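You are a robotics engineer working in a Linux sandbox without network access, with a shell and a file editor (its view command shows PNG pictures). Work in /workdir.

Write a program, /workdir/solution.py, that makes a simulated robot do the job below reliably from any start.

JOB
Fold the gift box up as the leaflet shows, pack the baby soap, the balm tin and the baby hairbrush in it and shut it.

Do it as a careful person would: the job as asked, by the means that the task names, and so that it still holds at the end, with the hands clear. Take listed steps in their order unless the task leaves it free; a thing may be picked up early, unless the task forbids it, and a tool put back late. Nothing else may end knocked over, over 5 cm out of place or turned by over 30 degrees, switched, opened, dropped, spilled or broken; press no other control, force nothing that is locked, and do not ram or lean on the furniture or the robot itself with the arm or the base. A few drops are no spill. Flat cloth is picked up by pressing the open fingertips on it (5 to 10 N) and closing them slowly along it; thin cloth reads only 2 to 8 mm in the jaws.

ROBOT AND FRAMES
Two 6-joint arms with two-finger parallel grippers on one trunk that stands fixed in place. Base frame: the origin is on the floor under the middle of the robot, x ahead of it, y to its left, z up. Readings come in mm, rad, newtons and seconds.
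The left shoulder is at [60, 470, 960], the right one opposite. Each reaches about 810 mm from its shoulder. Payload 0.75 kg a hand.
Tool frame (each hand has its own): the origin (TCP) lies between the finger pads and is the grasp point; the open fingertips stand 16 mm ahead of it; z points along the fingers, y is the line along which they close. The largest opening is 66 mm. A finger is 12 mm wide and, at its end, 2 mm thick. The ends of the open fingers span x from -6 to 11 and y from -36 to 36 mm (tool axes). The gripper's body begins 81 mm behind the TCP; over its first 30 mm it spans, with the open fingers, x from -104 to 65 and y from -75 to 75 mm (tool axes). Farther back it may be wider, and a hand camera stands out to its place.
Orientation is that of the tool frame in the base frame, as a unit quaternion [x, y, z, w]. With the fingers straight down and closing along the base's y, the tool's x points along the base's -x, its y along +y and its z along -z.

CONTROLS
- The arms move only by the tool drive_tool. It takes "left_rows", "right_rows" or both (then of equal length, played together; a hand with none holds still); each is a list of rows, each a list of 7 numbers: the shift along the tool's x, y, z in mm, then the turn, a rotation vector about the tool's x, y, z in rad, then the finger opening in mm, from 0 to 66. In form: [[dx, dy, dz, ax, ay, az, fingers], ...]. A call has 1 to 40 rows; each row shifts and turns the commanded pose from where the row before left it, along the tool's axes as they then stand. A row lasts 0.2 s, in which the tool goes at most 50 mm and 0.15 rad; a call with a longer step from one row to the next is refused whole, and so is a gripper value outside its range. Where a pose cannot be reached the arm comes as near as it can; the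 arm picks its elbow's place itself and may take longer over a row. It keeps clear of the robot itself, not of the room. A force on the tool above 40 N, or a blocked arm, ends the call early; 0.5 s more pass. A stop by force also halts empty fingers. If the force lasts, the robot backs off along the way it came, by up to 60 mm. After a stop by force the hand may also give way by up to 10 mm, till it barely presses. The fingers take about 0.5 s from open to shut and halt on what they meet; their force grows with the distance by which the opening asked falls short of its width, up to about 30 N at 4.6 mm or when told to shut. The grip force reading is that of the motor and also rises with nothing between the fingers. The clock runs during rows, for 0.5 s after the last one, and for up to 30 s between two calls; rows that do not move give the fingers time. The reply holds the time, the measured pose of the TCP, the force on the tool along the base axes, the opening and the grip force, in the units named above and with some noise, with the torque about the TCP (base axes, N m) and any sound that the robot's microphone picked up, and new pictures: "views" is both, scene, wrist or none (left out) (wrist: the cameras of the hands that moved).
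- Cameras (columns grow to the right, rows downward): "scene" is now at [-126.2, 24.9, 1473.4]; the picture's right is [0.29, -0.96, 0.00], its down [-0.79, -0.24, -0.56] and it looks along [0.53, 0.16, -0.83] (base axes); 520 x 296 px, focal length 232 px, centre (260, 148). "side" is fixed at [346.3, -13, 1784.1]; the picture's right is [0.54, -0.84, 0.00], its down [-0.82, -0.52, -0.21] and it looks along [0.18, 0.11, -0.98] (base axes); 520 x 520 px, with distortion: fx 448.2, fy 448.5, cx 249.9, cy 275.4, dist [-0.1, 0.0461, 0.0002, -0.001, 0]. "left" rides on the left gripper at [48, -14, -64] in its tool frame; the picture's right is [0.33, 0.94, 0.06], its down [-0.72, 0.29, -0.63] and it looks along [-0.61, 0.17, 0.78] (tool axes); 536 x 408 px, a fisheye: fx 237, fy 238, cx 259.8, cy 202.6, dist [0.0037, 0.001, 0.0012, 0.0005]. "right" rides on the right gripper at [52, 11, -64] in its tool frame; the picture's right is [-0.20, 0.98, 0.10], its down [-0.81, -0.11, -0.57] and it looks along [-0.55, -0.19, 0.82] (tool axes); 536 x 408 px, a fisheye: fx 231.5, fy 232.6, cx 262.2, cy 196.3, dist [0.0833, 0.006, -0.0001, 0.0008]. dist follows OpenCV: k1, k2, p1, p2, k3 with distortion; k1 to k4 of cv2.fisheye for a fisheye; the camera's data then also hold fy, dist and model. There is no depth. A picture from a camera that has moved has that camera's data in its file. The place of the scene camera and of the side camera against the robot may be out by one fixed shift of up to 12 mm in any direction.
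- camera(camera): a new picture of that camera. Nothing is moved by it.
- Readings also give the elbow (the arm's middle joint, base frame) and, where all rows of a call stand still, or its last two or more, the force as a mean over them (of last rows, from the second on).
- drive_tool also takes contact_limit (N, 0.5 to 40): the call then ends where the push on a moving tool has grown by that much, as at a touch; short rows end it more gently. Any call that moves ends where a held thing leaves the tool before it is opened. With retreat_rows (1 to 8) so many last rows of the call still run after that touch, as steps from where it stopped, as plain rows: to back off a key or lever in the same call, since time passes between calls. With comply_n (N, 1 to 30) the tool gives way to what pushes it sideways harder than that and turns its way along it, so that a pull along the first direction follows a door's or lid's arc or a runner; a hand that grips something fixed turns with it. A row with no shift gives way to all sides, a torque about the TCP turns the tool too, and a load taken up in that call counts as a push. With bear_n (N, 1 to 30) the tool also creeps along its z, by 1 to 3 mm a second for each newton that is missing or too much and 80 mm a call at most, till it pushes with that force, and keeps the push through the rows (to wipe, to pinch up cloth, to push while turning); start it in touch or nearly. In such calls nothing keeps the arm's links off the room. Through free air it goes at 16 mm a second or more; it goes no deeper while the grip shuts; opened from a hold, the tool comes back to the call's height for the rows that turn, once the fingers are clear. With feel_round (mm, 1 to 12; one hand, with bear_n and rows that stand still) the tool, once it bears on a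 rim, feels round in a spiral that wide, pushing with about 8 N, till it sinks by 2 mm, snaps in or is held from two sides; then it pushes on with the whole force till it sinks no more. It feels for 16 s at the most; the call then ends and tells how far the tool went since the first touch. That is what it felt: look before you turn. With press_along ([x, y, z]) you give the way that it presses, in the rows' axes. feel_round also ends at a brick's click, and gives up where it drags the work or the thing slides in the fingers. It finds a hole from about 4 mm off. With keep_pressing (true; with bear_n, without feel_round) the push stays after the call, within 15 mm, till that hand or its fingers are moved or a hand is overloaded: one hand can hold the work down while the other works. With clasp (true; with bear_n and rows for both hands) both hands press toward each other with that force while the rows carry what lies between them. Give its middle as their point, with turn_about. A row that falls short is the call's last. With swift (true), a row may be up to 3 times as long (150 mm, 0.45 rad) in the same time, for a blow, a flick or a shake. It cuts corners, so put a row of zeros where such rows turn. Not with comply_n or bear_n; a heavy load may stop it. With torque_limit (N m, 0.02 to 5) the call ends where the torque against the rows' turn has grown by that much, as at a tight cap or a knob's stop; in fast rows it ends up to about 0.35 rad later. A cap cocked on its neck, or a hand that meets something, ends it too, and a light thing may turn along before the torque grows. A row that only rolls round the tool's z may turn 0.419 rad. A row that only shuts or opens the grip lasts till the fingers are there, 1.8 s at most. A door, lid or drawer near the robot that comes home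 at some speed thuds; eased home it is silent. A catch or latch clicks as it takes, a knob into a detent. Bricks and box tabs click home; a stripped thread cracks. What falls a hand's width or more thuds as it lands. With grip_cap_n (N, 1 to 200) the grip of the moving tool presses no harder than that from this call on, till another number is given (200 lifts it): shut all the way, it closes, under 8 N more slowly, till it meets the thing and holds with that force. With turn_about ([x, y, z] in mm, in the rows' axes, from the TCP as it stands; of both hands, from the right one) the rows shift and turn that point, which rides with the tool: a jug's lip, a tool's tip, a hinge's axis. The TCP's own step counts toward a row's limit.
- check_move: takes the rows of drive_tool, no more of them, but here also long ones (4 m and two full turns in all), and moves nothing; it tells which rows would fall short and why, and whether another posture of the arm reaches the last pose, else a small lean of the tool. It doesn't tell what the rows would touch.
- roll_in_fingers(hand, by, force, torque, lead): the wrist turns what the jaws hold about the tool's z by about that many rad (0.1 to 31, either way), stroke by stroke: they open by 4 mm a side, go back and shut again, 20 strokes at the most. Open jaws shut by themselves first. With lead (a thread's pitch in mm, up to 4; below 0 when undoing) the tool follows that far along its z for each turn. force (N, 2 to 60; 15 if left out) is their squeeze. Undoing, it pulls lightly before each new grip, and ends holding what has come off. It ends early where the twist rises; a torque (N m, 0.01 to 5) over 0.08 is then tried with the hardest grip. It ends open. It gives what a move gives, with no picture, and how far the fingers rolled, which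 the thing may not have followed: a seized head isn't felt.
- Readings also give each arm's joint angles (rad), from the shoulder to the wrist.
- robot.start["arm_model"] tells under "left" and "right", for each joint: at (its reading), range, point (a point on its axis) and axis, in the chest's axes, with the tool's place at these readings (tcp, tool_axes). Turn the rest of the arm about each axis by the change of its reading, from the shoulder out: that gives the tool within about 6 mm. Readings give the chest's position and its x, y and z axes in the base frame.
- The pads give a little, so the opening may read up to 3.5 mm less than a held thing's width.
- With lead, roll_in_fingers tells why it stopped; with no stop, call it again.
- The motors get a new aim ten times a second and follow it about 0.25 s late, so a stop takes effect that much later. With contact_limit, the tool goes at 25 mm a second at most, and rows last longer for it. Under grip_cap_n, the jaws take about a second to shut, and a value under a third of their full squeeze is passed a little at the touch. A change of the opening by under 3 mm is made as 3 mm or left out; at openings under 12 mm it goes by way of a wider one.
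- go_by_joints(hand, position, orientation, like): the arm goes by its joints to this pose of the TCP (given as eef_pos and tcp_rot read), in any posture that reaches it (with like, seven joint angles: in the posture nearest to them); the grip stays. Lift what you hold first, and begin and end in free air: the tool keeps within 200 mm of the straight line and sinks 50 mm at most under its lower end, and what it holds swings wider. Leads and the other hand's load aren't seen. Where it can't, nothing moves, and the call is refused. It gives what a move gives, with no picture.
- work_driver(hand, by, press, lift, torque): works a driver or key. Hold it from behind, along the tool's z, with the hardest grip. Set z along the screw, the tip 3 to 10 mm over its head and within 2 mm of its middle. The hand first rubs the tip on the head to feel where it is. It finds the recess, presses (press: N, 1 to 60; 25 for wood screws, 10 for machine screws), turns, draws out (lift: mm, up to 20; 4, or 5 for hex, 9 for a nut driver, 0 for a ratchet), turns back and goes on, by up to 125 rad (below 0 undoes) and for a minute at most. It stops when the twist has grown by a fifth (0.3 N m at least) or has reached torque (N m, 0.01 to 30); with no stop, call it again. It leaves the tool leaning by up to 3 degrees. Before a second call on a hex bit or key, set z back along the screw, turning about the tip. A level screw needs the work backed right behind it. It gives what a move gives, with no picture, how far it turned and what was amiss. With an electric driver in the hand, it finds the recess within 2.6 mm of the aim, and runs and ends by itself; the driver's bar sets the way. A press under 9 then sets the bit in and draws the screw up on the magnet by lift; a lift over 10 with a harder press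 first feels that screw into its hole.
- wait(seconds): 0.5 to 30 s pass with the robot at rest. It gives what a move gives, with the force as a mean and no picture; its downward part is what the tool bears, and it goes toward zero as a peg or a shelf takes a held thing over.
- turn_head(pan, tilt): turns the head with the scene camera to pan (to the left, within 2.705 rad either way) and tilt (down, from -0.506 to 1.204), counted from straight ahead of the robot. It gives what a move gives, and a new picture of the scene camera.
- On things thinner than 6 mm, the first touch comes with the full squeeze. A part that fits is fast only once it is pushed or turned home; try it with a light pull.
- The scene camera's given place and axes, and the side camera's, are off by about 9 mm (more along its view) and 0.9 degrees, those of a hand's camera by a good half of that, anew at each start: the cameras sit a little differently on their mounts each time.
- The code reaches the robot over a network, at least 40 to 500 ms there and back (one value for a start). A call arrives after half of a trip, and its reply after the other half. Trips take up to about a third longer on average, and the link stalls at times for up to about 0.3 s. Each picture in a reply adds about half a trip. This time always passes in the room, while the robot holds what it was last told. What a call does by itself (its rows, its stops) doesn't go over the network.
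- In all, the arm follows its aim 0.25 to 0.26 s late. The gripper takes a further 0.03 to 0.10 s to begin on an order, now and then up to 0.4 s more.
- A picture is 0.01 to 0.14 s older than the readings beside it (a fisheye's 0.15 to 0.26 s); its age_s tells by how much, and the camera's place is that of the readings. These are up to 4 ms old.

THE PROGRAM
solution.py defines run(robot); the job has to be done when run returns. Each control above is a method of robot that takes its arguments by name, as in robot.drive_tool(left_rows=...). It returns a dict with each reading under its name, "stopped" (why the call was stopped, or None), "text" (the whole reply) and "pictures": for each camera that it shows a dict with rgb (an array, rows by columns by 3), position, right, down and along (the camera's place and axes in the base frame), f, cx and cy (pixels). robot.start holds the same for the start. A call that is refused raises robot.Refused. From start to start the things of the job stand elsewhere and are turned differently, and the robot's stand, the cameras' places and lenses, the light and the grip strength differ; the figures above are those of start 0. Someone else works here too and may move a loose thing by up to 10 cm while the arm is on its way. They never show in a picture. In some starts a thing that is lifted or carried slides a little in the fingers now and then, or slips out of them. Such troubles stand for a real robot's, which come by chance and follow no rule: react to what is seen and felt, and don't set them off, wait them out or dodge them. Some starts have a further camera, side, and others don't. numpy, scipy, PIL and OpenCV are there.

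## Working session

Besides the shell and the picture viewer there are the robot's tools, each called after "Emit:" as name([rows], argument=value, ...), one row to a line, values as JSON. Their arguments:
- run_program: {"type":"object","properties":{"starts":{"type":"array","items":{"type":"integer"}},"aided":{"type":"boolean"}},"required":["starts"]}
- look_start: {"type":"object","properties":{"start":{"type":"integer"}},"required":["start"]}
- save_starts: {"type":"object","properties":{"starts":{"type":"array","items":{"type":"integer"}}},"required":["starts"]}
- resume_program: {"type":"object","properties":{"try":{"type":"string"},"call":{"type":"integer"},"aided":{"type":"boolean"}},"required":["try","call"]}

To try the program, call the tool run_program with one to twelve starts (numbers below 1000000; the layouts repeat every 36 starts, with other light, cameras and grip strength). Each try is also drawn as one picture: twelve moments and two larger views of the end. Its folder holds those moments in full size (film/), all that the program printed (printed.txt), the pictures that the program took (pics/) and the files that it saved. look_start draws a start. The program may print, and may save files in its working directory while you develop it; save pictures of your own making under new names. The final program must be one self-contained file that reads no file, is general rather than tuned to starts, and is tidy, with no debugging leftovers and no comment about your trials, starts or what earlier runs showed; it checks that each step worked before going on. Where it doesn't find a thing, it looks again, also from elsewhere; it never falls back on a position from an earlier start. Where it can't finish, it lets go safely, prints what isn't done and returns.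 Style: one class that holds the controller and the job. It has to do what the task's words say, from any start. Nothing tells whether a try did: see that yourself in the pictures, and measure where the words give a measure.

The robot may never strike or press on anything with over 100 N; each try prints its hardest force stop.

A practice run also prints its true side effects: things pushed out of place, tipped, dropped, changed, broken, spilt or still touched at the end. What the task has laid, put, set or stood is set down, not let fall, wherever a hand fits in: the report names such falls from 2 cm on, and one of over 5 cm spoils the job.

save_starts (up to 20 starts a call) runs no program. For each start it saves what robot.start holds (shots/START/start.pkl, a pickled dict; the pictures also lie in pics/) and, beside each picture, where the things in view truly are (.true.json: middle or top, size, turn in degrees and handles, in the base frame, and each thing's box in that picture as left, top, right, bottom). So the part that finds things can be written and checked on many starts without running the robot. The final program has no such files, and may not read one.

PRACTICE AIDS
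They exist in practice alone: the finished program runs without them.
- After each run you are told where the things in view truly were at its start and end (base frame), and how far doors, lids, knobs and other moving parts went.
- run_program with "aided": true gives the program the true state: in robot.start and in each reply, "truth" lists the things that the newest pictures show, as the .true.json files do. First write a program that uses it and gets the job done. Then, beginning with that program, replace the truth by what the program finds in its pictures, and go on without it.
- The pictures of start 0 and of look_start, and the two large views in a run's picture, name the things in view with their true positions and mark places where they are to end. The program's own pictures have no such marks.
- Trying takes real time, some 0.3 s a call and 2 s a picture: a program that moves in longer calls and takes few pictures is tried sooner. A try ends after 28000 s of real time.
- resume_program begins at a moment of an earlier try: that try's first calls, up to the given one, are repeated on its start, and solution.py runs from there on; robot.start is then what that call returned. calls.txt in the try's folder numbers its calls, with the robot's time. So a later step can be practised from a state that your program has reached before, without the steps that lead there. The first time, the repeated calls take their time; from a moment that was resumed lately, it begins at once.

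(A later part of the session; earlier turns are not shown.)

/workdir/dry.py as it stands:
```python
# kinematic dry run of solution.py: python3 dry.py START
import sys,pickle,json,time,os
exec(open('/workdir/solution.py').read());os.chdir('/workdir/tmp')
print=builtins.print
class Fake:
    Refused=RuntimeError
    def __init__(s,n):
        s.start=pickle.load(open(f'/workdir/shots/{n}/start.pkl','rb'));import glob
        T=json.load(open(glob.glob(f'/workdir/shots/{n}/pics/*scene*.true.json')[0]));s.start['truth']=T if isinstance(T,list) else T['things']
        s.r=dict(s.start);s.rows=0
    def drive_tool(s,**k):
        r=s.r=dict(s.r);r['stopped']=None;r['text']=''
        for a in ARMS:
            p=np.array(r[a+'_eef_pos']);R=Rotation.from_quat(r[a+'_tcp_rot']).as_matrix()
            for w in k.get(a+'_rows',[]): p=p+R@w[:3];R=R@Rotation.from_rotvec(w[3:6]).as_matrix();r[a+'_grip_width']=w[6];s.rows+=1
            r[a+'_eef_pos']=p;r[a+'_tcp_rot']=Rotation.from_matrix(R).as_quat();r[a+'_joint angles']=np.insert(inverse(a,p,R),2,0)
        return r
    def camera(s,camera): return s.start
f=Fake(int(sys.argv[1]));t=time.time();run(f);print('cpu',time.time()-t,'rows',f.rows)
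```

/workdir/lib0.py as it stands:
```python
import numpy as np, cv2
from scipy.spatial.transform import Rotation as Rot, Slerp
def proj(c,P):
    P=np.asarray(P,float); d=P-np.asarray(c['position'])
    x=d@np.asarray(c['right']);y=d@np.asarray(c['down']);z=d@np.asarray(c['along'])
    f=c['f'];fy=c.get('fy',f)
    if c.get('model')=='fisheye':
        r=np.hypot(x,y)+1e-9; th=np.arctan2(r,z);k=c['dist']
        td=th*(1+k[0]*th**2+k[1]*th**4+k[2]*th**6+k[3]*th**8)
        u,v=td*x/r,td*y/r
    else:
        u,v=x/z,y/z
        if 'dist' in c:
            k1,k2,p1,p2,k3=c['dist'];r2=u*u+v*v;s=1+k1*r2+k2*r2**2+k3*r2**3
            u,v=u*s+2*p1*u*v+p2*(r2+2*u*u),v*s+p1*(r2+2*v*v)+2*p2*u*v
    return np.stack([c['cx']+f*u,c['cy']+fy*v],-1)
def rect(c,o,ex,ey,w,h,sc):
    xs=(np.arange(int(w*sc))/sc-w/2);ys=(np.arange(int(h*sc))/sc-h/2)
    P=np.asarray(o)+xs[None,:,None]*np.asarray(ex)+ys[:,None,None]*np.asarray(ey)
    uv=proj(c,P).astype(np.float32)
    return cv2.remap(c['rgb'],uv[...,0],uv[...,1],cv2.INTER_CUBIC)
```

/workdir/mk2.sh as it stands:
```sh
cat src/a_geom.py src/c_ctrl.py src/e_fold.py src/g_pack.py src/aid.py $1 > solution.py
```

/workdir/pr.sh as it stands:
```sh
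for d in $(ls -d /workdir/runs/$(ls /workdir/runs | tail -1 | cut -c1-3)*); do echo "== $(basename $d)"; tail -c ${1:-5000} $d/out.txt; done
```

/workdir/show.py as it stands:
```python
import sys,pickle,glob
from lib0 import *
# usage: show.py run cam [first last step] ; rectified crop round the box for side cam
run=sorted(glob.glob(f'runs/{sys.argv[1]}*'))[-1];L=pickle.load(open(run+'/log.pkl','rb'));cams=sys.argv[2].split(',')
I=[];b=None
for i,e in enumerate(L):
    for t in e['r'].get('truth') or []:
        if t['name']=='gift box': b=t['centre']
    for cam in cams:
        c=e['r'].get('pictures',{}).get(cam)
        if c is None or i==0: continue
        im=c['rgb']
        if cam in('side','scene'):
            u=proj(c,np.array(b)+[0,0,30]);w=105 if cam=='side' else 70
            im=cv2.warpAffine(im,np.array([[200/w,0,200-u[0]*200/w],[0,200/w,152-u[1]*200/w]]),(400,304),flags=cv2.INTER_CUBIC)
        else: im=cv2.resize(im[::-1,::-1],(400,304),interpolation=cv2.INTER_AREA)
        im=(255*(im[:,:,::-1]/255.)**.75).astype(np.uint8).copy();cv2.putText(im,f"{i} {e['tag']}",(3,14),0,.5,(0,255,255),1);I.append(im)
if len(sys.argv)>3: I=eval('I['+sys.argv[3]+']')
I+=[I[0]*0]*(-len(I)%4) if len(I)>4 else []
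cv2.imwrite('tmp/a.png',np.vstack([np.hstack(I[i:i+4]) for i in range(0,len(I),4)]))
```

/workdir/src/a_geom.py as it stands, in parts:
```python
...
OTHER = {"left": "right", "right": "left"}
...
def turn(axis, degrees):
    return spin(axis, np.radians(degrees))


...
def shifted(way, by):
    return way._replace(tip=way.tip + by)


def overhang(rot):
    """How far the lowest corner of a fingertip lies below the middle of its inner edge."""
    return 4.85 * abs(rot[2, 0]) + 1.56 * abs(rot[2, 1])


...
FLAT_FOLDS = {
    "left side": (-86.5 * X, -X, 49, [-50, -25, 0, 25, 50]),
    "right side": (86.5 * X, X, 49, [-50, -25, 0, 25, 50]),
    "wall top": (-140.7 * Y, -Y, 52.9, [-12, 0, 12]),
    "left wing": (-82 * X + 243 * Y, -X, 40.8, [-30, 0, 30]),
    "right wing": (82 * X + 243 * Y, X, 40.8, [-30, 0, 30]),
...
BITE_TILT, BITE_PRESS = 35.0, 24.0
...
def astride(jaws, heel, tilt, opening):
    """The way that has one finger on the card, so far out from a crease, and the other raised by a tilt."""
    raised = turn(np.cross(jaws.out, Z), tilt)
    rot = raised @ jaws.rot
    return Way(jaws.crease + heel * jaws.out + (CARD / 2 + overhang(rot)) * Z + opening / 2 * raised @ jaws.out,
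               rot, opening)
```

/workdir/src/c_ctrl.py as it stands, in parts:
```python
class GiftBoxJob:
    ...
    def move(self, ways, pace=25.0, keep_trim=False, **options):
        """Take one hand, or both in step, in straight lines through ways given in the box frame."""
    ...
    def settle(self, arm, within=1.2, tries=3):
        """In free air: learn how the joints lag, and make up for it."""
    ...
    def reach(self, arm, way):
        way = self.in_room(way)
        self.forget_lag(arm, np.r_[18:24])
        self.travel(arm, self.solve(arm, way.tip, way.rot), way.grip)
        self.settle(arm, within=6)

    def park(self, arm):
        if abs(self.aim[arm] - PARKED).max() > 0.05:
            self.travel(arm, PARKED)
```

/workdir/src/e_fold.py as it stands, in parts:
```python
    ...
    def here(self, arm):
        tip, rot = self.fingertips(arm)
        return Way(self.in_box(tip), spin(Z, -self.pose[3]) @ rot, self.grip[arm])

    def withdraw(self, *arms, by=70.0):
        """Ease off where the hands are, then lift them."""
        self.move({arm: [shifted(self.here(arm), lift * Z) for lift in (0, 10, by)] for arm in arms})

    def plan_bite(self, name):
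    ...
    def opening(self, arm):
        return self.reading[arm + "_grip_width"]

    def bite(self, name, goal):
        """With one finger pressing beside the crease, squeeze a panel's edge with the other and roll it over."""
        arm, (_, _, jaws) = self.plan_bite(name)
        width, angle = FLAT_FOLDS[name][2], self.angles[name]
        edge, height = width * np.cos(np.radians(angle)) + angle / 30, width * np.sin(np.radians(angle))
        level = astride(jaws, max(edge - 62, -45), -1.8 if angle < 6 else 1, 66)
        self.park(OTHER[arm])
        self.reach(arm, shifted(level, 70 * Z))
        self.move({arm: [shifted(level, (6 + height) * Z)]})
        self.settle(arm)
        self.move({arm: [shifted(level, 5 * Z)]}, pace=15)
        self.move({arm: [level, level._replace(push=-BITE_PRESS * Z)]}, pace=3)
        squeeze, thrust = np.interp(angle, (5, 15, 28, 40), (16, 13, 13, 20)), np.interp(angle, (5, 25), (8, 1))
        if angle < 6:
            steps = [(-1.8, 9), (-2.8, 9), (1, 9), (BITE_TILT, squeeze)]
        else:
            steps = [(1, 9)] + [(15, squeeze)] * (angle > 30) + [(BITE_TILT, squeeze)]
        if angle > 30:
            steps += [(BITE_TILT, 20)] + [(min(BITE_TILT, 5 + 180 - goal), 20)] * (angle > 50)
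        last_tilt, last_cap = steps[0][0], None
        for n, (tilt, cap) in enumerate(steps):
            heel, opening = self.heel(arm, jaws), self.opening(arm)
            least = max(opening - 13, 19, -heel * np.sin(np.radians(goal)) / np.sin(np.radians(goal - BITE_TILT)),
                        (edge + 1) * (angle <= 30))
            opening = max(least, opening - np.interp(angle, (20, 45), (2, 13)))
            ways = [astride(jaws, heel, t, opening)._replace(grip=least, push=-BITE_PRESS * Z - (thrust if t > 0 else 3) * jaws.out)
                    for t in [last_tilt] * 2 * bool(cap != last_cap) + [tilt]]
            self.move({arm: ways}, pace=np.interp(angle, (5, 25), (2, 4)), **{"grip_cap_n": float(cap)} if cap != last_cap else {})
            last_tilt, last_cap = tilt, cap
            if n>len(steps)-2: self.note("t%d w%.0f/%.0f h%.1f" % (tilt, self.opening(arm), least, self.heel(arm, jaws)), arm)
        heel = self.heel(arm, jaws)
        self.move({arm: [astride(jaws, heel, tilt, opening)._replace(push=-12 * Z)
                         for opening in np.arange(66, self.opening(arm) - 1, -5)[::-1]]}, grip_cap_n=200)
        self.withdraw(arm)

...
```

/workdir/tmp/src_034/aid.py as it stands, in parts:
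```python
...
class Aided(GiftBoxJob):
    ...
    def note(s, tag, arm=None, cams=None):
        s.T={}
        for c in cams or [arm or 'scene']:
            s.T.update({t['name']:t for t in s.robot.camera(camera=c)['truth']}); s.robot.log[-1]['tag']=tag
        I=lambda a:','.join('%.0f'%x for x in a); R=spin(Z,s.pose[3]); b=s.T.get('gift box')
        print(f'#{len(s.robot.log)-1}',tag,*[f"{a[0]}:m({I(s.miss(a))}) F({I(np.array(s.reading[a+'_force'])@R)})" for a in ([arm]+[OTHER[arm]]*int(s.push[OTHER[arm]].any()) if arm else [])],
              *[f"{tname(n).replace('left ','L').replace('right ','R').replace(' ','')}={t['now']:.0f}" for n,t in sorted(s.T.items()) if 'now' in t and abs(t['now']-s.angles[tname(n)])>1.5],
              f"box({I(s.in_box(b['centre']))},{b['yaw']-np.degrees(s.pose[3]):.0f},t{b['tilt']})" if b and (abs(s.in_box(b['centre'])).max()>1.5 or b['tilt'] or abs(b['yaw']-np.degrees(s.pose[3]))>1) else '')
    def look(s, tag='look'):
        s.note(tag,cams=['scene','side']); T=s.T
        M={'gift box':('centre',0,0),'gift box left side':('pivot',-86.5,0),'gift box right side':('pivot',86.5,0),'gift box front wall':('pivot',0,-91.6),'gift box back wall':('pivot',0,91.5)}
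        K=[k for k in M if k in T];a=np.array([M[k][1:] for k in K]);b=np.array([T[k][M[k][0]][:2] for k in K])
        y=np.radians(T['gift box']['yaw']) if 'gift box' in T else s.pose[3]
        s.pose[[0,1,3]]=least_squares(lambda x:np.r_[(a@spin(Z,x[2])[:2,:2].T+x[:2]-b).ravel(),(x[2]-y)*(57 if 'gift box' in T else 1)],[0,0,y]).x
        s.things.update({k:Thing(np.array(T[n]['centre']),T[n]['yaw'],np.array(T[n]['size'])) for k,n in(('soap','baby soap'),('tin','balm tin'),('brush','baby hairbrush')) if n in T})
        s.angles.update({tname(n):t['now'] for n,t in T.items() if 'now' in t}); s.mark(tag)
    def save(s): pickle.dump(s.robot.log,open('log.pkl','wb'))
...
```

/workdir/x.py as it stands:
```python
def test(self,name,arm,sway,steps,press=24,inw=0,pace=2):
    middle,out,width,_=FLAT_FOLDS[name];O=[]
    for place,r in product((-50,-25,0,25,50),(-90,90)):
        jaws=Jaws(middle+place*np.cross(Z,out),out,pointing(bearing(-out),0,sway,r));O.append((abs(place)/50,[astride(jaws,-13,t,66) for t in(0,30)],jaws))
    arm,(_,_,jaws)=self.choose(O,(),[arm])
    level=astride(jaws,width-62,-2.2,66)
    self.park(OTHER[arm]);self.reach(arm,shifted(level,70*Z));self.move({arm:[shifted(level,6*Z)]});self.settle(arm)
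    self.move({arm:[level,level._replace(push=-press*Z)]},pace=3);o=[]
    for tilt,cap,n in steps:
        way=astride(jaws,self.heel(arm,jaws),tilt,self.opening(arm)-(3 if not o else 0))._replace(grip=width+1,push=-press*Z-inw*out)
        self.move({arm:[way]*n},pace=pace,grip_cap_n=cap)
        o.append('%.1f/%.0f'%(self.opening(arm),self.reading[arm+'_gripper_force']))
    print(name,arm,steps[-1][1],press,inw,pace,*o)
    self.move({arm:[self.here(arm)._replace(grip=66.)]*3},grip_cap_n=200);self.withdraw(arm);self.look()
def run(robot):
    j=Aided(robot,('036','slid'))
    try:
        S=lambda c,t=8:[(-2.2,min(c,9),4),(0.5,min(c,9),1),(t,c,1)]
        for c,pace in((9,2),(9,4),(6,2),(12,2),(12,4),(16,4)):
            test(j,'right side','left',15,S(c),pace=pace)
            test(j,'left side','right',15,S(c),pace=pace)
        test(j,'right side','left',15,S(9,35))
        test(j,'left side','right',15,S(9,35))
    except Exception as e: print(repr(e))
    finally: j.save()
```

Emit:
resume_program(try="036_start32", call=42, aided=true)

```text
start 32: the program ran to its end; ended at 498 s after 184 calls; force stops 0; side effects: none; picture: runs/043_start32/film.png
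truly, at the start (base frame, mm): gift box middle [457.0, 95.0, 740.0], turned 14.0 degrees; baby soap middle [346.0, -157.0, 750.0], turned 79.0 degrees; gift box inside top [457.0, 97.0, 741.0], turned 14.0 degrees; balm tin middle [319.0, -75.0, 748.0], turned 162.0 degrees; baby hairbrush middle [639.0, -236.0, 748.0], turned 158.0 degrees; gift box left side middle [349.0, 68.0, 740.0], turned to 0.0 degrees (shut 90.0, open 0.0); gift box left back ear middle [322.0, 181.0, 740.0], turned to 0.0 degrees (shut 90.0, open 0.0); gift box left front ear middle [378.0, -46.0, 740.0], turned to -0.0 degrees (shut 90.0, open 0.0); gift box inner wall middle [498.0, -72.0, 740.0], turned to 0.0 degrees (shut 90.0, open 0.0); gift box back wall middle [429.0, 208.0, 740.0], turned to -0.0 degrees (shut 90.0, open 0.0); gift box front wall middle [485.0, -18.0, 740.0], turned to -0.0 degrees (shut 90.0, open 0.0); gift box wall top middle [492.0, -45.0, 740.0], turned to -0.0 degrees (shut 90.0, open 0.0); gift box right side middle [565.0, 122.0, 740.0], turned to 0.0 degrees (shut 90.0, open 0.0); gift box left lid wing middle [304.0, 294.0, 740.0], turned to 0.0 degrees (shut 90.0, open 0.0); gift box lid middle [402.0, 315.0, 740.0], turned to 0.0 degrees (shut 90.0, open 0.0); gift box right back ear middle [537.0, 234.0, 740.0], turned to 0.0 degrees (shut 90.0, open 0.0)
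truly, at the end (base frame, mm): gift box middle [423.0, 31.0, 740.0], turned 5.0 degrees; baby soap middle [379.0, -303.0, 750.0], turned 14.0 degrees; gift box inside top [423.0, 33.0, 741.0], turned 5.0 degrees; balm tin middle [487.0, -310.0, 748.0], turned 103.0 degrees; baby hairbrush middle [639.0, -236.0, 748.0], turned 158.0 degrees; gift box left side middle [314.0, 22.0, 748.0], turned to 19.1 degrees (shut 90.0, open 0.0); gift box left front ear middle [325.0, -95.0, 748.0], turned to 0.0 degrees (shut 90.0, open 0.0); gift box front wall middle [434.0, -84.0, 740.0], turned to 0.0 degrees (shut 90.0, open 0.0); gift box left back ear middle [304.0, 137.0, 748.0], turned to 0.0 degrees (shut 90.0, open 0.0); gift box wall top middle [436.0, -112.0, 740.0], turned to -0.0 degrees (shut 90.0, open 0.0); gift box back wall middle [413.0, 147.0, 740.0], turned to -0.0 degrees (shut 90.0, open 0.0); gift box inner wall middle [439.0, -140.0, 740.0], turned to 0.0 degrees (shut 90.0, open 0.0); gift box right side middle [534.0, 41.0, 740.0], turned to 0.1 degrees (shut 90.0, open 0.0); gift box right front ear middle [544.0, -76.0, 740.0], turned to 0.0 degrees (shut 90.0, open 0.0); gift box right back ear middle [523.0, 157.0, 740.0], turned to 0.1 degrees (shut 90.0, open 0.0); gift box left lid wing middle [302.0, 252.0, 740.0], turned to 0.0 degrees (shut 90.0, open 0.0)
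truly, parts that move: gift box left side turns from 90 (shut) to 0 (open) degrees: 0 at the start, 0 to 44.3 on the way, 19.1 at the end; gift box left back ear turns from 90 (shut) to 0 (open) degrees: 0 at the start, 0 to 0 on the way, 0 at the end; gift box left front ear turns from 90 (shut) to 0 (open) degrees: -0 at the start, -0 to -0 on the way, 0 at the end; gift box inner wall turns from 90 (shut) to 0 (open) degrees: 0 at the start, 0 to 0 on the way, 0 at the end; gift box back wall turns from 90 (shut) to 0 (open) degrees: -0 at the start, -0 to 0.1 on the way, -0 at the end; gift box front wall turns from 90 (shut) to 0 (open) degrees: -0 at the start, -0 to 0.1 on the way, 0 at the end; gift box wall top turns from 90 (shut) to 0 (open) degrees: -0 at the start, -0 to -0 on the way, -0 at the end; gift box right side turns from 90 (shut) to 0 (open) degrees: 0 at the start, 0 to 12.2 on the way, 0.1 at the end
```

```bash
cd /workdir && sh pr.sh 8000
```

```text
== 043_start32
right side left 9 24 0 2 62.9/8 62.9/7 62.4/8
#14 look 
left side right 9 24 0 2 61.3/8 61.3/8 60.8/7
#25 look box(2,2,0,0,t0)
right side left 9 24 0 4 62.1/8 62.1/8 61.3/8
#39 look box(-3,2,0,1,t0)
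left side right 9 24 0 4 64.3/9 64.0/8 63.7/9
#53 look 
right side left 6 24 0 2 62.4/4 62.1/4 61.3/6
#66 look box(4,-2,0,0,t0)
left side right 6 24 0 2 63.2/4 61.0/6 51.6/1
#80 look 
right side left 12 24 0 2 59.1/7 58.9/8 58.3/10
#94 look 
left side right 12 24 0 2 61.3/8 60.8/8 60.2/10
#108 look box(-2,-2,0,0,t0)
right side left 12 24 0 4 62.4/8 62.1/7 61.0/11
#119 look box(-1,1,0,1,t0)
left side right 12 24 0 4 63.2/8 62.9/8 62.1/10
#132 look 
right side left 16 24 0 4 62.1/8 61.8/8 59.4/18
#144 look box(-3,1,0,1,t0)
left side right 16 24 0 4 61.8/8 61.8/8 55.1/13
#158 look 
right side left 9 24 0 2 61.0/7 61.0/8 48.6/0
#172 look box(-3,1,0,0,t0)
left side right 9 24 0 2 62.6/9 62.6/8 53.7/6
#184 look Lside=19 
```

```bash
cd /workdir && python3 - <<'E'
s=open('x.py').read()
s=s.replace("""        o.append('%.1f/%.0f'%(self.opening(arm),self.reading[arm+'_gripper_force']))
""","""        T={t['name']:t for t in self.robot.camera(camera=arm)['truth']};a=T['gift box '+name]['now']
        h=self.here(arm);w=self.opening(arm);p=(h.tip+np.sign(h.rot[:,1]@out)*w/2*h.rot[:,1]);z=p[2]-overhang(h.rot)
        o.append('\\n  t%g a%.1f w%.1f g%.0f y%.1f dz%.1f F%s T%s'%(tilt,a,w,self.reading[arm+'_gripper_force'],p[1],z-width*np.sin(np.radians(a)),np.round(self.reading[arm+'_force']),T['gift box']['tilt']))
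        if w<width+.5: break
""")
a=s.index("        S=lambda");b=s.index("    except")
s=s[:a]+'''        test(j,'right side','left',15,[(-2.2,9,4),(0.5,9,1)]+[(t,9,1) for t in (6,8,9,10,11,12,13,14,16,18,20,23,26,30,35)])
'''+s[b:]
open('x.py','w').write(s)
E
sh mk2.sh x.py
```

```text
(no output)
```

Emit:
resume_program(try="036_start32", call=42, aided=true)

```text
start 32: the program ran to its end; ended at 151 s after 45 calls; force stops 0; side effects: none; picture: runs/044_start32/film.png
truly, at the start (base frame, mm): gift box middle [457.0, 95.0, 740.0], turned 14.0 degrees; baby soap middle [346.0, -157.0, 750.0], turned 79.0 degrees; gift box inside top [457.0, 97.0, 741.0], turned 14.0 degrees; balm tin middle [319.0, -75.0, 748.0], turned 162.0 degrees; baby hairbrush middle [639.0, -236.0, 748.0], turned 158.0 degrees; gift box left side middle [349.0, 68.0, 740.0], turned to 0.0 degrees (shut 90.0, open 0.0); gift box left back ear middle [322.0, 181.0, 740.0], turned to 0.0 degrees (shut 90.0, open 0.0); gift box left front ear middle [378.0, -46.0, 740.0], turned to -0.0 degrees (shut 90.0, open 0.0); gift box inner wall middle [498.0, -72.0, 740.0], turned to 0.0 degrees (shut 90.0, open 0.0); gift box back wall middle [429.0, 208.0, 740.0], turned to -0.0 degrees (shut 90.0, open 0.0); gift box front wall middle [485.0, -18.0, 740.0], turned to -0.0 degrees (shut 90.0, open 0.0); gift box wall top middle [492.0, -45.0, 740.0], turned to -0.0 degrees (shut 90.0, open 0.0); gift box right side middle [565.0, 122.0, 740.0], turned to 0.0 degrees (shut 90.0, open 0.0); gift box left lid wing middle [304.0, 294.0, 740.0], turned to 0.0 degrees (shut 90.0, open 0.0); gift box lid middle [402.0, 315.0, 740.0], turned to 0.0 degrees (shut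 90.0, open 0.0); gift box right back ear middle [537.0, 234.0, 740.0], turned to 0.0 degrees (shut 90.0, open 0.0)
truly, at the end (base frame, mm): gift box middle [422.0, 31.0, 740.0], turned 2.0 degrees; baby soap middle [379.0, -303.0, 750.0], turned 14.0 degrees; gift box inside top [422.0, 33.0, 741.0], turned 2.0 degrees; balm tin middle [487.0, -310.0, 748.0], turned 103.0 degrees; baby hairbrush middle [639.0, -236.0, 748.0], turned 158.0 degrees; gift box right side middle [532.0, 36.0, 748.0], turned to 18.7 degrees (shut 90.0, open 0.0); gift box right back ear middle [527.0, 151.0, 747.0], turned to 0.0 degrees (shut 90.0, open 0.0); gift box back wall middle [417.0, 148.0, 740.0], turned to -0.0 degrees (shut 90.0, open 0.0); gift box right front ear middle [536.0, -82.0, 747.0], turned to 0.0 degrees (shut 90.0, open 0.0); gift box right lid wing middle [514.0, 266.0, 740.0], turned to 0.0 degrees (shut 90.0, open 0.0); gift box lid middle [413.0, 259.0, 740.0], turned to 0.0 degrees (shut 90.0, open 0.0); gift box front wall middle [426.0, -85.0, 740.0], turned to 0.1 degrees (shut 90.0, open 0.0); gift box left side middle [311.0, 27.0, 740.0], turned to 0.0 degrees (shut 90.0, open 0.0); gift box left back ear middle [307.0, 143.0, 740.0], turned to 0.0 degrees (shut 90.0, open 0.0); gift box wall top middle [427.0, -113.0, 740.0], turned to -0.0 degrees (shut 90.0, open 0.0); gift box inner wall middle [428.0, -140.0, 740.0], turned to 0.0 degrees (shut 90.0, open 0.0)
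truly, parts that move: gift box left side turns from 90 (shut) to 0 (open) degrees: 0 at the start, 0 to 0 on the way, 0 at the end; gift box left back ear turns from 90 (shut) to 0 (open) degrees: 0 at the start, 0 to 0 on the way, 0 at the end; gift box left front ear turns from 90 (shut) to 0 (open) degrees: -0 at the start, -0 to -0 on the way, 0 at the end; gift box inner wall turns from 90 (shut) to 0 (open) degrees: 0 at the start, 0 to 0 on the way, 0 at the end; gift box back wall turns from 90 (shut) to 0 (open) degrees: -0 at the start, -0 to -0 on the way, -0 at the end; gift box front wall turns from 90 (shut) to 0 (open) degrees: -0 at the start, -0 to 0.1 on the way, 0.1 at the end; gift box wall top turns from 90 (shut) to 0 (open) degrees: -0 at the start, -0 to -0 on the way, -0 at the end; gift box right side turns from 90 (shut) to 0 (open) degrees: 0 at the start, 0 to 42.4 on the way, 18.7 at the end
```

```bash
cd /workdir && sh pr.sh 8000; python3 show.py 044 left 1:9
```

```text
== 044_start32
right side left 9 24 0 2 
  t-2.2 a-0.0 w59.1 g8 y51.2 dz-1.8 F[-0. -0. 23.] T0 
  t0.5 a3.1 w58.6 g7 y52.4 dz-0.8 F[ 3. -3. 23.] T0 
  t6 a9.4 w58.3 g8 y53.4 dz-1.6 F[ 3. -3. 23.] T0 
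  t8 a11.8 w58.1 g8 y53.9 dz-1.3 F[ 3. -2. 26.] T0 
  t9 a13.0 w58.1 g8 y53.2 dz-1.5 F[ 3. -2. 24.] T0 
  t10 a14.3 w57.8 g7 y54.2 dz-0.8 F[ 4. -3. 24.] T0 
  t11 a15.4 w57.8 g7 y53.8 dz-1.5 F[ 4. -2. 24.] T0 
  t12 a16.6 w57.5 g8 y53.9 dz-0.9 F[ 4. -3. 22.] T0 
  t13 a17.7 w57.5 g9 y54.0 dz-1.6 F[ 2. -3. 22.] T0 
  t14 a18.6 w57.5 g8 y54.7 dz-1.9 F[ 3. -2. 21.] T0 
  t16 a21.2 w57.2 g8 y54.1 dz-1.4 F[ 4. -3. 25.] T0 
  t18 a23.8 w57.0 g7 y54.0 dz-1.4 F[ 1. -0. 26.] T0 
  t20 a26.0 w57.0 g8 y54.4 dz-2.3 F[ 2. -2. 24.] T0 
  t23 a30.1 w56.4 g8 y54.2 dz-1.2 F[ 4. -3. 25.] T0 
  t26 a33.5 w56.2 g8 y54.5 dz-1.8 F[ 2. -2. 24.] T0 
  t30 a38.2 w55.4 g8 y54.9 dz-1.8 F[-0. -0. 26.] T0 
  t35 a42.2 w52.1 g7 y55.1 dz-2.3 F[ 6. -3. 19.] T0
#45 look Rside=19 box(-8,5,0,1,t0)
```

```bash
cd /workdir
python3 - <<'E'
s=open('src/e_fold.py').read()
a=s.index("        squeeze, thrust =");b=s.index("        heel = self.heel(arm, jaws)\n        self.move({arm: [astride(jaws, heel, tilt, opening)._replace(push=-12")
s=s[:a]+'''        if angle < 6:
            steps = [(tilt, 9) for tilt in (-2.2, 0.5, 5, 9, 13, 17, 22, 28, BITE_TILT)]
        elif angle <= 30:
            steps = [(1, 9), (10, 11), (22, 12), (BITE_TILT, 12)]
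        else:
            steps = [(1, 9), (15, 16)] + [(BITE_TILT, 20)] * 2 + [(min(BITE_TILT, 185 - goal), 20)] * (angle > 50)
        for n, (tilt, cap) in enumerate(steps):
            heel, opening = self.heel(arm, jaws), self.opening(arm)
            if angle <= 30 and opening < edge + 0.5:
                break
            least = max(opening - 13, 19, -heel * np.sin(np.radians(goal)) / np.sin(np.radians(goal - BITE_TILT)) - 3,
                        (edge + 1) * (angle <= 30))
            way = astride(jaws, heel, tilt, max(least, opening - np.interp(angle, (20, 45), (0 if n else 3, 13))))
            self.move({arm: [way._replace(grip=least, push=-BITE_PRESS * Z)] * (1 if n else 4)},
                      pace=np.interp(angle, (5, 25), (1.2, 3)), grip_cap_n=float(cap))
        self.note("t%d w%.0f/%.0f h%.1f" % (tilt, self.opening(arm), least, self.heel(arm, jaws)), arm)
'''+s[b:]
s=s.replace("-1.8 if angle < 6 else 1, 66)","-2.2 if angle < 6 else 1, 66)")
open('src/e_fold.py','w').write(s)
E
cat > x.py <<'E'
def run(robot):
    j=Aided(robot)
    try:
        j.look('0')
        for n in ('right side','left side','left wing','right wing','flap','wall top'):
            try: j.bite(n,150);j.look(n)
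            except Setback as e: print(n,e)
    except Exception as e: print(repr(e))
    finally: j.save()
E
sh mk2.sh x.py; OMP_NUM_THREADS=1 python3 dry.py 26 | tail -3
```

```text
#110 t35 w54/54 h119.3 r:m(-12,-8,-17) F(-1,0,0) 
#114 wall top 
cpu 0.7032079696655273 rows 861
```

Emit:
run_program(starts=[32,26,6], aided=true)

```text
start 32: the program ran to its end; ended at 184 s after 102 calls; force stops 0; side effects: none; picture: runs/045_start32/film.png
truly, at the start (base frame, mm): gift box middle [457.0, 95.0, 740.0], turned 14.0 degrees; baby soap middle [346.0, -157.0, 750.0], turned 79.0 degrees; gift box inside top [457.0, 97.0, 741.0], turned 14.0 degrees; balm tin middle [319.0, -75.0, 748.0], turned 162.0 degrees; baby hairbrush middle [639.0, -236.0, 748.0], turned 158.0 degrees; gift box left side middle [349.0, 68.0, 740.0], turned to 0.0 degrees (shut 90.0, open 0.0); gift box left back ear middle [322.0, 181.0, 740.0], turned to 0.0 degrees (shut 90.0, open 0.0); gift box left front ear middle [378.0, -46.0, 740.0], turned to -0.0 degrees (shut 90.0, open 0.0); gift box inner wall middle [498.0, -72.0, 740.0], turned to 0.0 degrees (shut 90.0, open 0.0); gift box back wall middle [429.0, 208.0, 740.0], turned to -0.0 degrees (shut 90.0, open 0.0); gift box front wall middle [485.0, -18.0, 740.0], turned to -0.0 degrees (shut 90.0, open 0.0); gift box wall top middle [492.0, -45.0, 740.0], turned to -0.0 degrees (shut 90.0, open 0.0); gift box right side middle [565.0, 122.0, 740.0], turned to 0.0 degrees (shut 90.0, open 0.0); gift box left lid wing middle [304.0, 294.0, 740.0], turned to 0.0 degrees (shut 90.0, open 0.0); gift box lid middle [402.0, 315.0, 740.0], turned to 0.0 degrees (shut 90.0, open 0.0); gift box right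 back ear middle [537.0, 234.0, 740.0], turned to 0.0 degrees (shut 90.0, open 0.0)
truly, at the end (base frame, mm): gift box middle [452.0, 93.0, 740.0], turned 14.0 degrees; baby soap middle [346.0, -157.0, 750.0], turned 79.0 degrees; gift box inside top [452.0, 95.0, 741.0], turned 14.0 degrees; balm tin middle [319.0, -75.0, 748.0], turned 162.0 degrees; baby hairbrush middle [639.0, -236.0, 748.0], turned 158.0 degrees; gift box lid flap middle [371.0, 415.0, 748.0], turned to 25.3 degrees (shut 90.0, open 0.0); gift box lid middle [397.0, 313.0, 740.0], turned to 0.0 degrees (shut 90.0, open 0.0); gift box left lid wing middle [300.0, 292.0, 748.0], turned to 25.2 degrees (shut 90.0, open 0.0); gift box right lid wing middle [494.0, 341.0, 740.0], turned to 1.7 degrees (shut 90.0, open 0.0); gift box back wall middle [424.0, 206.0, 740.0], turned to -0.0 degrees (shut 90.0, open 0.0); gift box left back ear middle [318.0, 178.0, 748.0], turned to 0.0 degrees (shut 90.0, open 0.0); gift box right back ear middle [531.0, 233.0, 743.0], turned to 0.0 degrees (shut 90.0, open 0.0); gift box left side middle [346.0, 66.0, 748.0], turned to 19.9 degrees (shut 90.0, open 0.0); gift box right side middle [560.0, 120.0, 743.0], turned to 7.0 degrees (shut 90.0, open 0.0); gift box front wall middle [481.0, -20.0, 740.0], turned to 0.0 degrees (shut 90.0, open 0.0)
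truly, parts that move: gift box left side turns from 90 (shut) to 0 (open) degrees: 0 at the start, 0 to 45.8 on the way, 19.9 at the end; gift box left back ear turns from 90 (shut) to 0 (open) degrees: 0 at the start, 0 to 0 on the way, 0 at the end; gift box left front ear turns from 90 (shut) to 0 (open) degrees: -0 at the start, -0 to -0 on the way, 0 at the end; gift box inner wall turns from 90 (shut) to 0 (open) degrees: 0 at the start, 0 to 0 on the way, -0 at the end; gift box back wall turns from 90 (shut) to 0 (open) degrees: -0 at the start, -0.1 to -0 on the way, -0 at the end; gift box front wall turns from 90 (shut) to 0 (open) degrees: -0 at the start, -0 to 0.1 on the way, 0 at the end; gift box wall top turns from 90 (shut) to 0 (open) degrees: -0 at the start, -0 to -0 on the way, 0 at the end; gift box right side turns from 90 (shut) to 0 (open) degrees: 0 at the start, 0 to 23.5 on the way, 7 at the end

start 26: the program ran to its end; ended at 204 s after 114 calls; force stops 0; side effects: none; picture: runs/045_start26/film.png
truly, at the start (base frame, mm): gift box middle [392.0, 60.0, 737.0], turned 5.0 degrees; baby soap middle [384.0, -190.0, 747.0], turned -95.0 degrees; gift box inside top [392.0, 62.0, 739.0], turned 5.0 degrees; balm tin middle [253.0, -188.0, 747.0], turned -15.0 degrees; baby hairbrush middle [520.0, -233.0, 746.0], turned 85.0 degrees; gift box left side middle [281.0, 51.0, 737.0], turned to 0.0 degrees (shut 90.0, open 0.0); gift box front wall middle [402.0, -56.0, 737.0], turned to -0.0 degrees (shut 90.0, open 0.0); gift box left front ear middle [291.0, -66.0, 737.0], turned to -0.0 degrees (shut 90.0, open 0.0); gift box back wall middle [383.0, 176.0, 737.0], turned to -0.0 degrees (shut 90.0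, open 0.0); gift box left back ear middle [272.0, 167.0, 737.0], turned to 0.0 degrees (shut 90.0, open 0.0); gift box wall top middle [404.0, -83.0, 737.0], turned to -0.0 degrees (shut 90.0, open 0.0); gift box right side middle [503.0, 69.0, 737.0], turned to 0.0 degrees (shut 90.0, open 0.0); gift box inner wall middle [406.0, -111.0, 737.0], turned to 0.0 degrees (shut 90.0, open 0.0); gift box right front ear middle [513.0, -48.0, 737.0], turned to -0.0 degrees (shut 90.0, open 0.0); gift box right back ear middle [493.0, 185.0, 737.0], turned to 0.0 degrees (shut 90.0, open 0.0); gift box lid middle [374.0, 287.0, 737.0], turned to 0.0 degrees (shut 90.0, open 0.0)
truly, at the end (base frame, mm): gift box middle [392.0, 58.0, 737.0], turned 5.0 degrees; baby soap middle [384.0, -190.0, 747.0], turned -95.0 degrees; gift box inside top [392.0, 60.0, 739.0], turned 5.0 degrees; balm tin middle [253.0, -188.0, 747.0], turned -15.0 degrees; baby hairbrush middle [520.0, -233.0, 746.0], turned 85.0 degrees; gift box inner wall middle [407.0, -112.0, 743.0], turned to 2.2 degrees (shut 90.0, open 0.0); gift box wall top middle [405.0, -85.0, 738.0], turned to 8.4 degrees (shut 90.0, open 0.0); gift box front wall middle [402.0, -58.0, 737.0], turned to -0.0 degrees (shut 90.0, open 0.0); gift box left front ear middle [293.0, -68.0, 746.0], turned to 0.0 degrees (shut 90.0, open 0.0); gift box right front ear middle [513.0, -49.0, 739.0], turned to 0.0 degrees (shut 90.0, open 0.0); gift box left side middle [283.0, 49.0, 746.0], turned to 20.1 degrees (shut 90.0, open 0.0); gift box right side middle [503.0, 68.0, 739.0], turned to 3.4 degrees (shut 90.0, open 0.0); gift box back wall middle [383.0, 174.0, 737.0], turned to -0.0 degrees (shut 90.0, open 0.0); gift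 box left back ear middle [274.0, 164.0, 746.0], turned to 0.0 degrees (shut 90.0, open 0.0); gift box right back ear middle [493.0, 183.0, 739.0], turned to 0.0 degrees (shut 90.0, open 0.0); gift box lid flap middle [364.0, 391.0, 741.0], turned to 11.2 degrees (shut 90.0, open 0.0)
truly, parts that move: gift box left side turns from 90 (shut) to 0 (open) degrees: 0 at the start, 0 to 45.3 on the way, 20.1 at the end; gift box front wall turns from 90 (shut) to 0 (open) degrees: -0 at the start, -0.1 to -0 on the way, -0 at the end; gift box left front ear turns from 90 (shut) to 0 (open) degrees: -0 at the start, -0 to -0 on the way, 0 at the end; gift box back wall turns from 90 (shut) to 0 (open) degrees: -0 at the start, -0.1 to -0 on the way, -0 at the end; gift box left back ear turns from 90 (shut) to 0 (open) degrees: 0 at the start, 0 to 0 on the way, 0 at the end; gift box wall top turns from 90 (shut) to 0 (open) degrees: -0 at the start, -0 to 27.3 on the way, 8.4 at the end; gift box right side turns from 90 (shut) to 0 (open) degrees: 0 at the start, 0 to 18.4 on the way, 3.4 at the end; gift box inner wall turns from 90 (shut) to 0 (open) degrees: 0 at the start, 0 to 17.1 on the way, 2.2 at the end

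start 6: the program ran to its end; ended at 167 s after 93 calls; force stops 0; side effects: none; picture: runs/045_start6/film.png
truly, at the start (base frame, mm): gift box middle [440.0, 76.0, 746.0], turned -24.0 degrees; baby soap middle [308.0, -125.0, 756.0], turned 122.0 degrees; gift box inside top [441.0, 77.0, 747.0], turned -24.0 degrees; balm tin middle [457.0, -188.0, 755.0], turned 37.0 degrees; baby hairbrush middle [615.0, -53.0, 754.0], turned -53.0 degrees; gift box left side middle [339.0, 122.0, 746.0], turned to 0.0 degrees (shut 90.0, open 0.0); gift box left back ear middle [386.0, 227.0, 746.0], turned to 0.0 degrees (shut 90.0, open 0.0); gift box left front ear middle [290.0, 15.0, 746.0], turned to -0.0 degrees (shut 90.0, open 0.0); gift box inner wall middle [369.0, -80.0, 746.0], turned to 0.0 degrees (shut 90.0, open 0.0); gift box wall top middle [380.0, -55.0, 746.0], turned to -0.0 degrees (shut 90.0, open 0.0); gift box back wall middle [488.0, 182.0, 746.0], turned to -0.0 degrees (shut 90.0, open 0.0); gift box front wall middle [392.0, -30.0, 746.0], turned to -0.0 degrees (shut 90.0, open 0.0); gift box right front ear middle [493.0, -77.0, 746.0], turned to -0.0 degrees (shut 90.0, open 0.0); gift box left lid wing middle [443.0, 328.0, 746.0], turned to 0.0 degrees (shut 90.0, open 0.0); gift box right side middle [541.0, 30.0, 746.0], turned to 0.0 degrees (shut 90.0, open 0.0); gift box lid middle [533.0, 283.0, 746.0], turned to 0.0 degrees (shut 90.0, open 0.0)
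truly, at the end (base frame, mm): gift box middle [442.0, 71.0, 746.0], turned -25.0 degrees; baby soap middle [308.0, -125.0, 756.0], turned 122.0 degrees; gift box inside top [442.0, 72.0, 747.0], turned -25.0 degrees; balm tin middle [457.0, -188.0, 755.0], turned 37.0 degrees; baby hairbrush middle [615.0, -53.0, 754.0], turned -53.0 degrees; gift box inner wall middle [369.0, -84.0, 750.0], turned to -1.1 degrees (shut 90.0, open 0.0); gift box wall top middle [380.0, -60.0, 746.0], turned to 8.7 degrees (shut 90.0, open 0.0); gift box front wall middle [392.0, -34.0, 746.0], turned to -0.0 degrees (shut 90.0, open 0.0); gift box left front ear middle [291.0, 12.0, 746.0], turned to 0.1 degrees (shut 90.0, open 0.0); gift box right front ear middle [492.0, -83.0, 746.0], turned to 0.0 degrees (shut 90.0, open 0.0); gift box left side middle [341.0, 118.0, 746.0], turned to 0.0 degrees (shut 90.0, open 0.0); gift box right side middle [542.0, 24.0, 746.0], turned to 0.0 degrees (shut 90.0, open 0.0); gift box back wall middle [491.0, 176.0, 746.0], turned to 0.0 degrees (shut 90.0, open 0.0); gift box left back ear middle [390.0, 223.0, 746.0], turned to 0.1 degrees (shut 90.0, open 0.0); gift box right back ear middle [591.0, 129.0, 746.0], turned to 0.0 degrees (shut 90.0, open 0.0); gift box lid middle [538.0, 277.0, 746.0], turned to 0.0 degrees (shut 90.0, open 0.0)
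truly, parts that move: gift box left side turns from 90 (shut) to 0 (open) degrees: 0 at the start, 0 to 12.5 on the way, 0 at the end; gift box left back ear turns from 90 (shut) to 0 (open) degrees: 0 at the start, 0 to 0.1 on the way, 0.1 at the end; gift box left front ear turns from 90 (shut) to 0 (open) degrees: -0 at the start, -0 to 0.1 on the way, 0.1 at the end; gift box inner wall turns from 90 (shut) to 0 (open) degrees: 0 at the start, -1.1 to 14.7 on the way, -1.1 at the end; gift box wall top turns from 90 (shut) to 0 (open) degrees: -0 at the start, -0 to 27.2 on the way, 8.7 at the end; gift box back wall turns from 90 (shut) to 0 (open) degrees: -0 at the start, -0 to -0 on the way, 0 at the end; gift box front wall turns from 90 (shut) to 0 (open) degrees: -0 at the start, -0.1 to 0.1 on the way, -0 at the end; gift box right front ear turns from 90 (shut) to 0 (open) degrees: -0 at the start, -0 to -0 on the way, 0 at the end
```

```bash
cd /workdir && sh pr.sh 8000
```

```text
== 045_start26
#2 0 
#15 t28 w49/50 h-12.0 l:m(-1,1,-1) F(-1,-1,21) Rside=3 
#19 right side Rside=3 
#35 t35 w56/50 h-12.1 l:m(-0,2,-1) F(-4,6,23) Lside=45 
#39 left side Lside=20 
#52 t22 w41/42 h-18.2 l:m(1,1,-1) F(-3,4,24) box(-2,-1,-0,0,t0)
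#56 left wing box(1,-2,-0,0,t0)
#70 t35 w42/42 h-21.3 l:m(-1,1,-1) F(-1,1,22) Rwing=3 
#74 right wing Rwing=3 box(-2,1,-0,0,t0)
#90 t35 w43/43 h-18.0 l:m(-2,-1,-2) F(-4,3,25) flap=11 box(0,2,-0,-0,t0)
#94 flap flap=11 
#110 t35 w57/54 h-7.9 r:m(-1,-0,-1) F(-1,-2,21) innerwall=17 walltop=27 
#114 wall top innerwall=2 walltop=8 box(-0,-2,-0,-0,t0)
== 045_start32
#2 0 
#17 t35 w49/50 h-12.8 l:m(-1,2,-1) F(-0,-1,25) Rside=7 
#21 right side Rside=7 box(-2,1,0,0,t0)
#38 t35 w57/50 h-9.1 l:m(0,0,-0) F(-1,4,22) Lside=46 box(-3,-1,0,0,t0)
#42 left side Lside=20 box(-2,-1,0,0,t0)
#59 t35 w52/43 h-17.7 l:m(-0,3,-1) F(-4,4,20) Lwing=53 
#63 left wing Lwing=25 
#77 t22 w41/42 h-20.5 l:m(-3,0,-2) F(-1,-1,18) Rwing=2 
#81 right wing Rwing=2 
#98 t35 w51/43 h-16.0 l:m(-1,1,-2) F(-1,3,21) flap=52 
#102 flap flap=25 
wall top out of reach
== 045_start6
#2 0 
#14 t17 w49/50 h-10.6 r:m(-5,-4,-2) F(1,-2,27) box(-0,-2,0,-1,t0)
#18 right side box(-1,-2,0,-1,t0)
#32 t22 w49/50 h-11.2 l:m(1,1,-1) F(-5,1,24) 
#36 left side box(2,-0,0,0,t0)
#51 t35 w41/42 h-13.8 l:m(0,1,-1) F(-7,0,22) box(-4,-0,0,-0,t0)
#55 left wing 
right wing out of reach
#67 t22 w42/43 h-19.6 l:m(-1,-3,-2) F(-1,0,18) flap=3 
#71 flap flap=3 
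#89 t35 w55/54 h-5.0 l:m(0,-1,-0) F(-1,0,22) innerwall=15 walltop=27 
#93 wall top walltop=9 box(2,-1,0,0,t0)
```

```bash
cd /workdir && cat > x.py <<'E'
def test(self,name,steps,press=24,inw=0,pace=1.2):
    arm,(_,_,jaws)=self.plan_bite(name);out=jaws.out;width=FLAT_FOLDS[name][2]
    level=astride(jaws,width-62,steps[0][0],66)
    self.park(OTHER[arm]);self.reach(arm,shifted(level,70*Z));self.move({arm:[shifted(level,6*Z)]});self.settle(arm)
    self.move({arm:[level,level._replace(push=-press*Z)]},pace=3);o=[];lc=None
    for tilt,cap,n in steps:
        way=astride(jaws,self.heel(arm,jaws),tilt,self.opening(arm)-(3 if not o else 0))._replace(grip=width-2,push=-press*Z-inw*out)
        self.move({arm:[way]*n},pace=pace,**({'grip_cap_n':cap} if cap!=lc else {}));lc=cap
        T={t['name']:t for c in(arm,) for t in self.robot.camera(camera=c)['truth']};a=T.get('gift box '+name,{'now':-99})['now']
        h=self.here(arm);w=self.opening(arm);ax=np.sign(h.rot[:,1]@out)*h.rot[:,1];tau=np.arcsin(ax[2]);th=np.radians(a)
        d=(w+.6-width*np.cos(th-tau))/np.cos(tau)
        o.append('\n  t%.1f a%.1f w%.1f g%.0f v%.1f F%.0f'%(np.degrees(tau),a,w,self.reading[arm+'_gripper_force'],width*np.sin(th-tau)-(d+1.5)*np.sin(tau),self.reading[arm+'_force'][2]))
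        if w<width: break
    print(name,arm,np.round(jaws.rot[:,2],2),np.round(jaws.rot[:,0],2),steps[-1][1],press,inw,pace,*o)
    self.move({arm:[self.here(arm)._replace(grip=66.)]*3},grip_cap_n=200);self.withdraw(arm);self.look()
def run(robot):
    j=Aided(robot)
    try:
        j.look('0')
        S=lambda c:[(-2.2,9,4),(-3.2,9,1),(0.5,9,1)]+[(t,c,1) for t in (4,7,9,11,13,15,18,21,25,30)]
        for n in('right side','left side','left wing','flap'): test(j,n,S(13),press=27)
    except Exception as e: print(repr(e))
    finally: j.save()
E
sh mk2.sh x.py
```

```text
(no output)
```

Emit:
run_program(starts=[6], aided=true)

```text
start 6: the program ran to its end; ended at 83 s after 62 calls; force stops 1, the hardest at 46 N; side effects: gift box is still touched; picture: runs/046_start6/film.png
truly, at the start (base frame, mm): gift box middle [440.0, 76.0, 746.0], turned -24.0 degrees; baby soap middle [308.0, -125.0, 756.0], turned 122.0 degrees; gift box inside top [441.0, 77.0, 747.0], turned -24.0 degrees; balm tin middle [457.0, -188.0, 755.0], turned 37.0 degrees; baby hairbrush middle [615.0, -53.0, 754.0], turned -53.0 degrees; gift box left side middle [339.0, 122.0, 746.0], turned to 0.0 degrees (shut 90.0, open 0.0); gift box left back ear middle [386.0, 227.0, 746.0], turned to 0.0 degrees (shut 90.0, open 0.0); gift box left front ear middle [290.0, 15.0, 746.0], turned to -0.0 degrees (shut 90.0, open 0.0); gift box inner wall middle [369.0, -80.0, 746.0], turned to 0.0 degrees (shut 90.0, open 0.0); gift box wall top middle [380.0, -55.0, 746.0], turned to -0.0 degrees (shut 90.0, open 0.0); gift box back wall middle [488.0, 182.0, 746.0], turned to -0.0 degrees (shut 90.0, open 0.0); gift box front wall middle [392.0, -30.0, 746.0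], turned to -0.0 degrees (shut 90.0, open 0.0); gift box right front ear middle [493.0, -77.0, 746.0], turned to -0.0 degrees (shut 90.0, open 0.0); gift box left lid wing middle [443.0, 328.0, 746.0], turned to 0.0 degrees (shut 90.0, open 0.0); gift box right side middle [541.0, 30.0, 746.0], turned to 0.0 degrees (shut 90.0, open 0.0); gift box lid middle [533.0, 283.0, 746.0], turned to 0.0 degrees (shut 90.0, open 0.0)
truly, at the end (base frame, mm): gift box middle [441.0, 71.0, 746.0], turned -25.0 degrees; baby soap middle [308.0, -125.0, 756.0], turned 122.0 degrees; gift box inside top [442.0, 73.0, 747.0], turned -25.0 degrees; balm tin middle [457.0, -188.0, 755.0], turned 37.0 degrees; baby hairbrush middle [615.0, -53.0, 754.0], turned -53.0 degrees; gift box left side middle [341.0, 117.0, 751.0], turned to 12.5 degrees (shut 90.0, open 0.0); gift box left back ear middle [389.0, 222.0, 751.0], turned to 0.0 degrees (shut 90.0, open 0.0); gift box back wall middle [490.0, 177.0, 746.0], turned to 0.1 degrees (shut 90.0, open 0.0); gift box left front ear middle [292.0, 10.0, 751.0], turned to 0.0 degrees (shut 90.0, open 0.0); gift box left lid wing middle [445.0, 323.0, 746.0], turned to 0.0 degrees (shut 90.0, open 0.0); gift box lid middle [536.0, 278.0, 746.0], turned to -0.1 degrees (shut 90.0, open 0.0); gift box front wall middle [393.0, -35.0, 746.0], turned to 0.1 degrees (shut 90.0, open 0.0); gift box right side middle [543.0, 25.0, 746.0], turned to 0.1 degrees (shut 90.0, open 0.0); gift box right back ear middle [590.0, 130.0, 746.0], turned to 0.0 degrees (shut 90.0, open 0.0); gift box wall top middle [382.0, -60.0, 746.0], turned to 0.0 degrees (shut 90.0, open 0.0); gift box inner wall middle [370.0, -85.0, 746.0], turned to 0.0 degrees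 (shut 90.0, open 0.0)
truly, parts that move: gift box left side turns from 90 (shut) to 0 (open) degrees: 0 at the start, 0 to 34.3 on the way, 12.5 at the end; gift box left back ear turns from 90 (shut) to 0 (open) degrees: 0 at the start, 0 to 0 on the way, 0 at the end; gift box left front ear turns from 90 (shut) to 0 (open) degrees: -0 at the start, -0 to -0 on the way, 0 at the end; gift box inner wall turns from 90 (shut) to 0 (open) degrees: 0 at the start, 0 to 0 on the way, 0 at the end; gift box wall top turns from 90 (shut) to 0 (open) degrees: -0 at the start, -0 to -0 on the way, 0 at the end; gift box back wall turns from 90 (shut) to 0 (open) degrees: -0 at the start, -0 to 0.1 on the way, 0.1 at the end; gift box front wall turns from 90 (shut) to 0 (open) degrees: -0 at the start, -0 to 0.1 on the way, 0.1 at the end; gift box right front ear turns from 90 (shut) to 0 (open) degrees: -0 at the start, -0 to -0 on the way, 0 at the end
```

```bash
cd /workdir && sh pr.sh 8000
```

```text
== 046_start6
#2 0 
right side right [-0.    0.5  -0.87] [ 0.   -0.87 -0.5 ] 13 27 0 1.2 
  t-2.1 a0.0 w64.7 g6 v2.4 F25 
  t-2.4 a-0.0 w58.4 g6 v2.5 F22 
  t-1.2 a1.1 w57.9 g10 v2.2 F30 
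  t2.3 a5.6 w57.7 g12 v2.4 F32 
  t5.4 a9.1 w57.6 g12 v2.1 F31 
  t7.1 a11.0 w57.5 g11 v2.0 F33 
  t9.3 a13.0 w57.3 g11 v1.5 F33 
  t11.2 a0.1 w48.5 g0 v-10.0 F34
#29 look box(1,-3,0,0,t0)
left side left [ 0.   -0.26 -0.97] [-0.   -0.97  0.26] 13 27 0 1.2 
  t-2.2 a0.0 w60.3 g8 v2.4 F21 
  t-2.7 a-0.0 w55.2 g7 v2.7 F32 
  t0.3 a3.2 w54.5 g9 v2.4 F20 
  t3.7 a6.8 w53.8 g11 v2.2 F22 
  t6.6 a10.2 w53.7 g11 v2.2 F19 
  t8.5 a12.0 w51.7 g10 v2.3 F22 
  t10.4 a14.0 w51.7 g11 v2.2 F22 
  t12.3 a15.9 w50.8 g11 v2.2 F22 
  t14.3 a18.1 w50.6 g9 v2.3 F24 
  t17.3 a21.3 w50.4 g9 v2.3 F25 
  t20.3 a24.6 w50.3 g9 v2.4 F24 
  t24.2 a28.8 w50.1 g8 v2.5 F24 
  t29.3 a34.2 w49.7 g6 v2.6 F24
Setback('stopped in row 2 (left hand): the force on the tool passed its limit at 46 N (the readings are from after the stop); the commanded pose is now the measured one')
```

```bash
cd /workdir && python3 - <<'E'
s=open('x.py').read()
s=s.replace("""        self.move({arm:[way]*n},pace=pace,**""","""        hp=jaws.crease+self.heel(arm,jaws)*out
        ways=[way]*n if n>0 else [way._replace(tip=hp+turn(Z,s)@(way.tip-hp),rot=turn(Z,s)@way.rot) for s in(n,0,-n,0)]
        self.move({arm:ways},pace=pace,**""")
a=s.index("        S=lambda");b=s.index("    except")
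s=s[:a]+'''        S=lambda c:[(-2.2,9,4),(-2.6,9,-8),(-2.6,9,-8),(0.5,9,1)]+[(t,c,1) for t in (13,24,35)]
        for n in('right side','left side','left wing','flap'): test(j,n,S(13),press=23,inw=2,pace=1.5)
'''+s[b:]
open('x.py','w').write(s)
E
sh mk2.sh x.py
```

```text
(no output)
```

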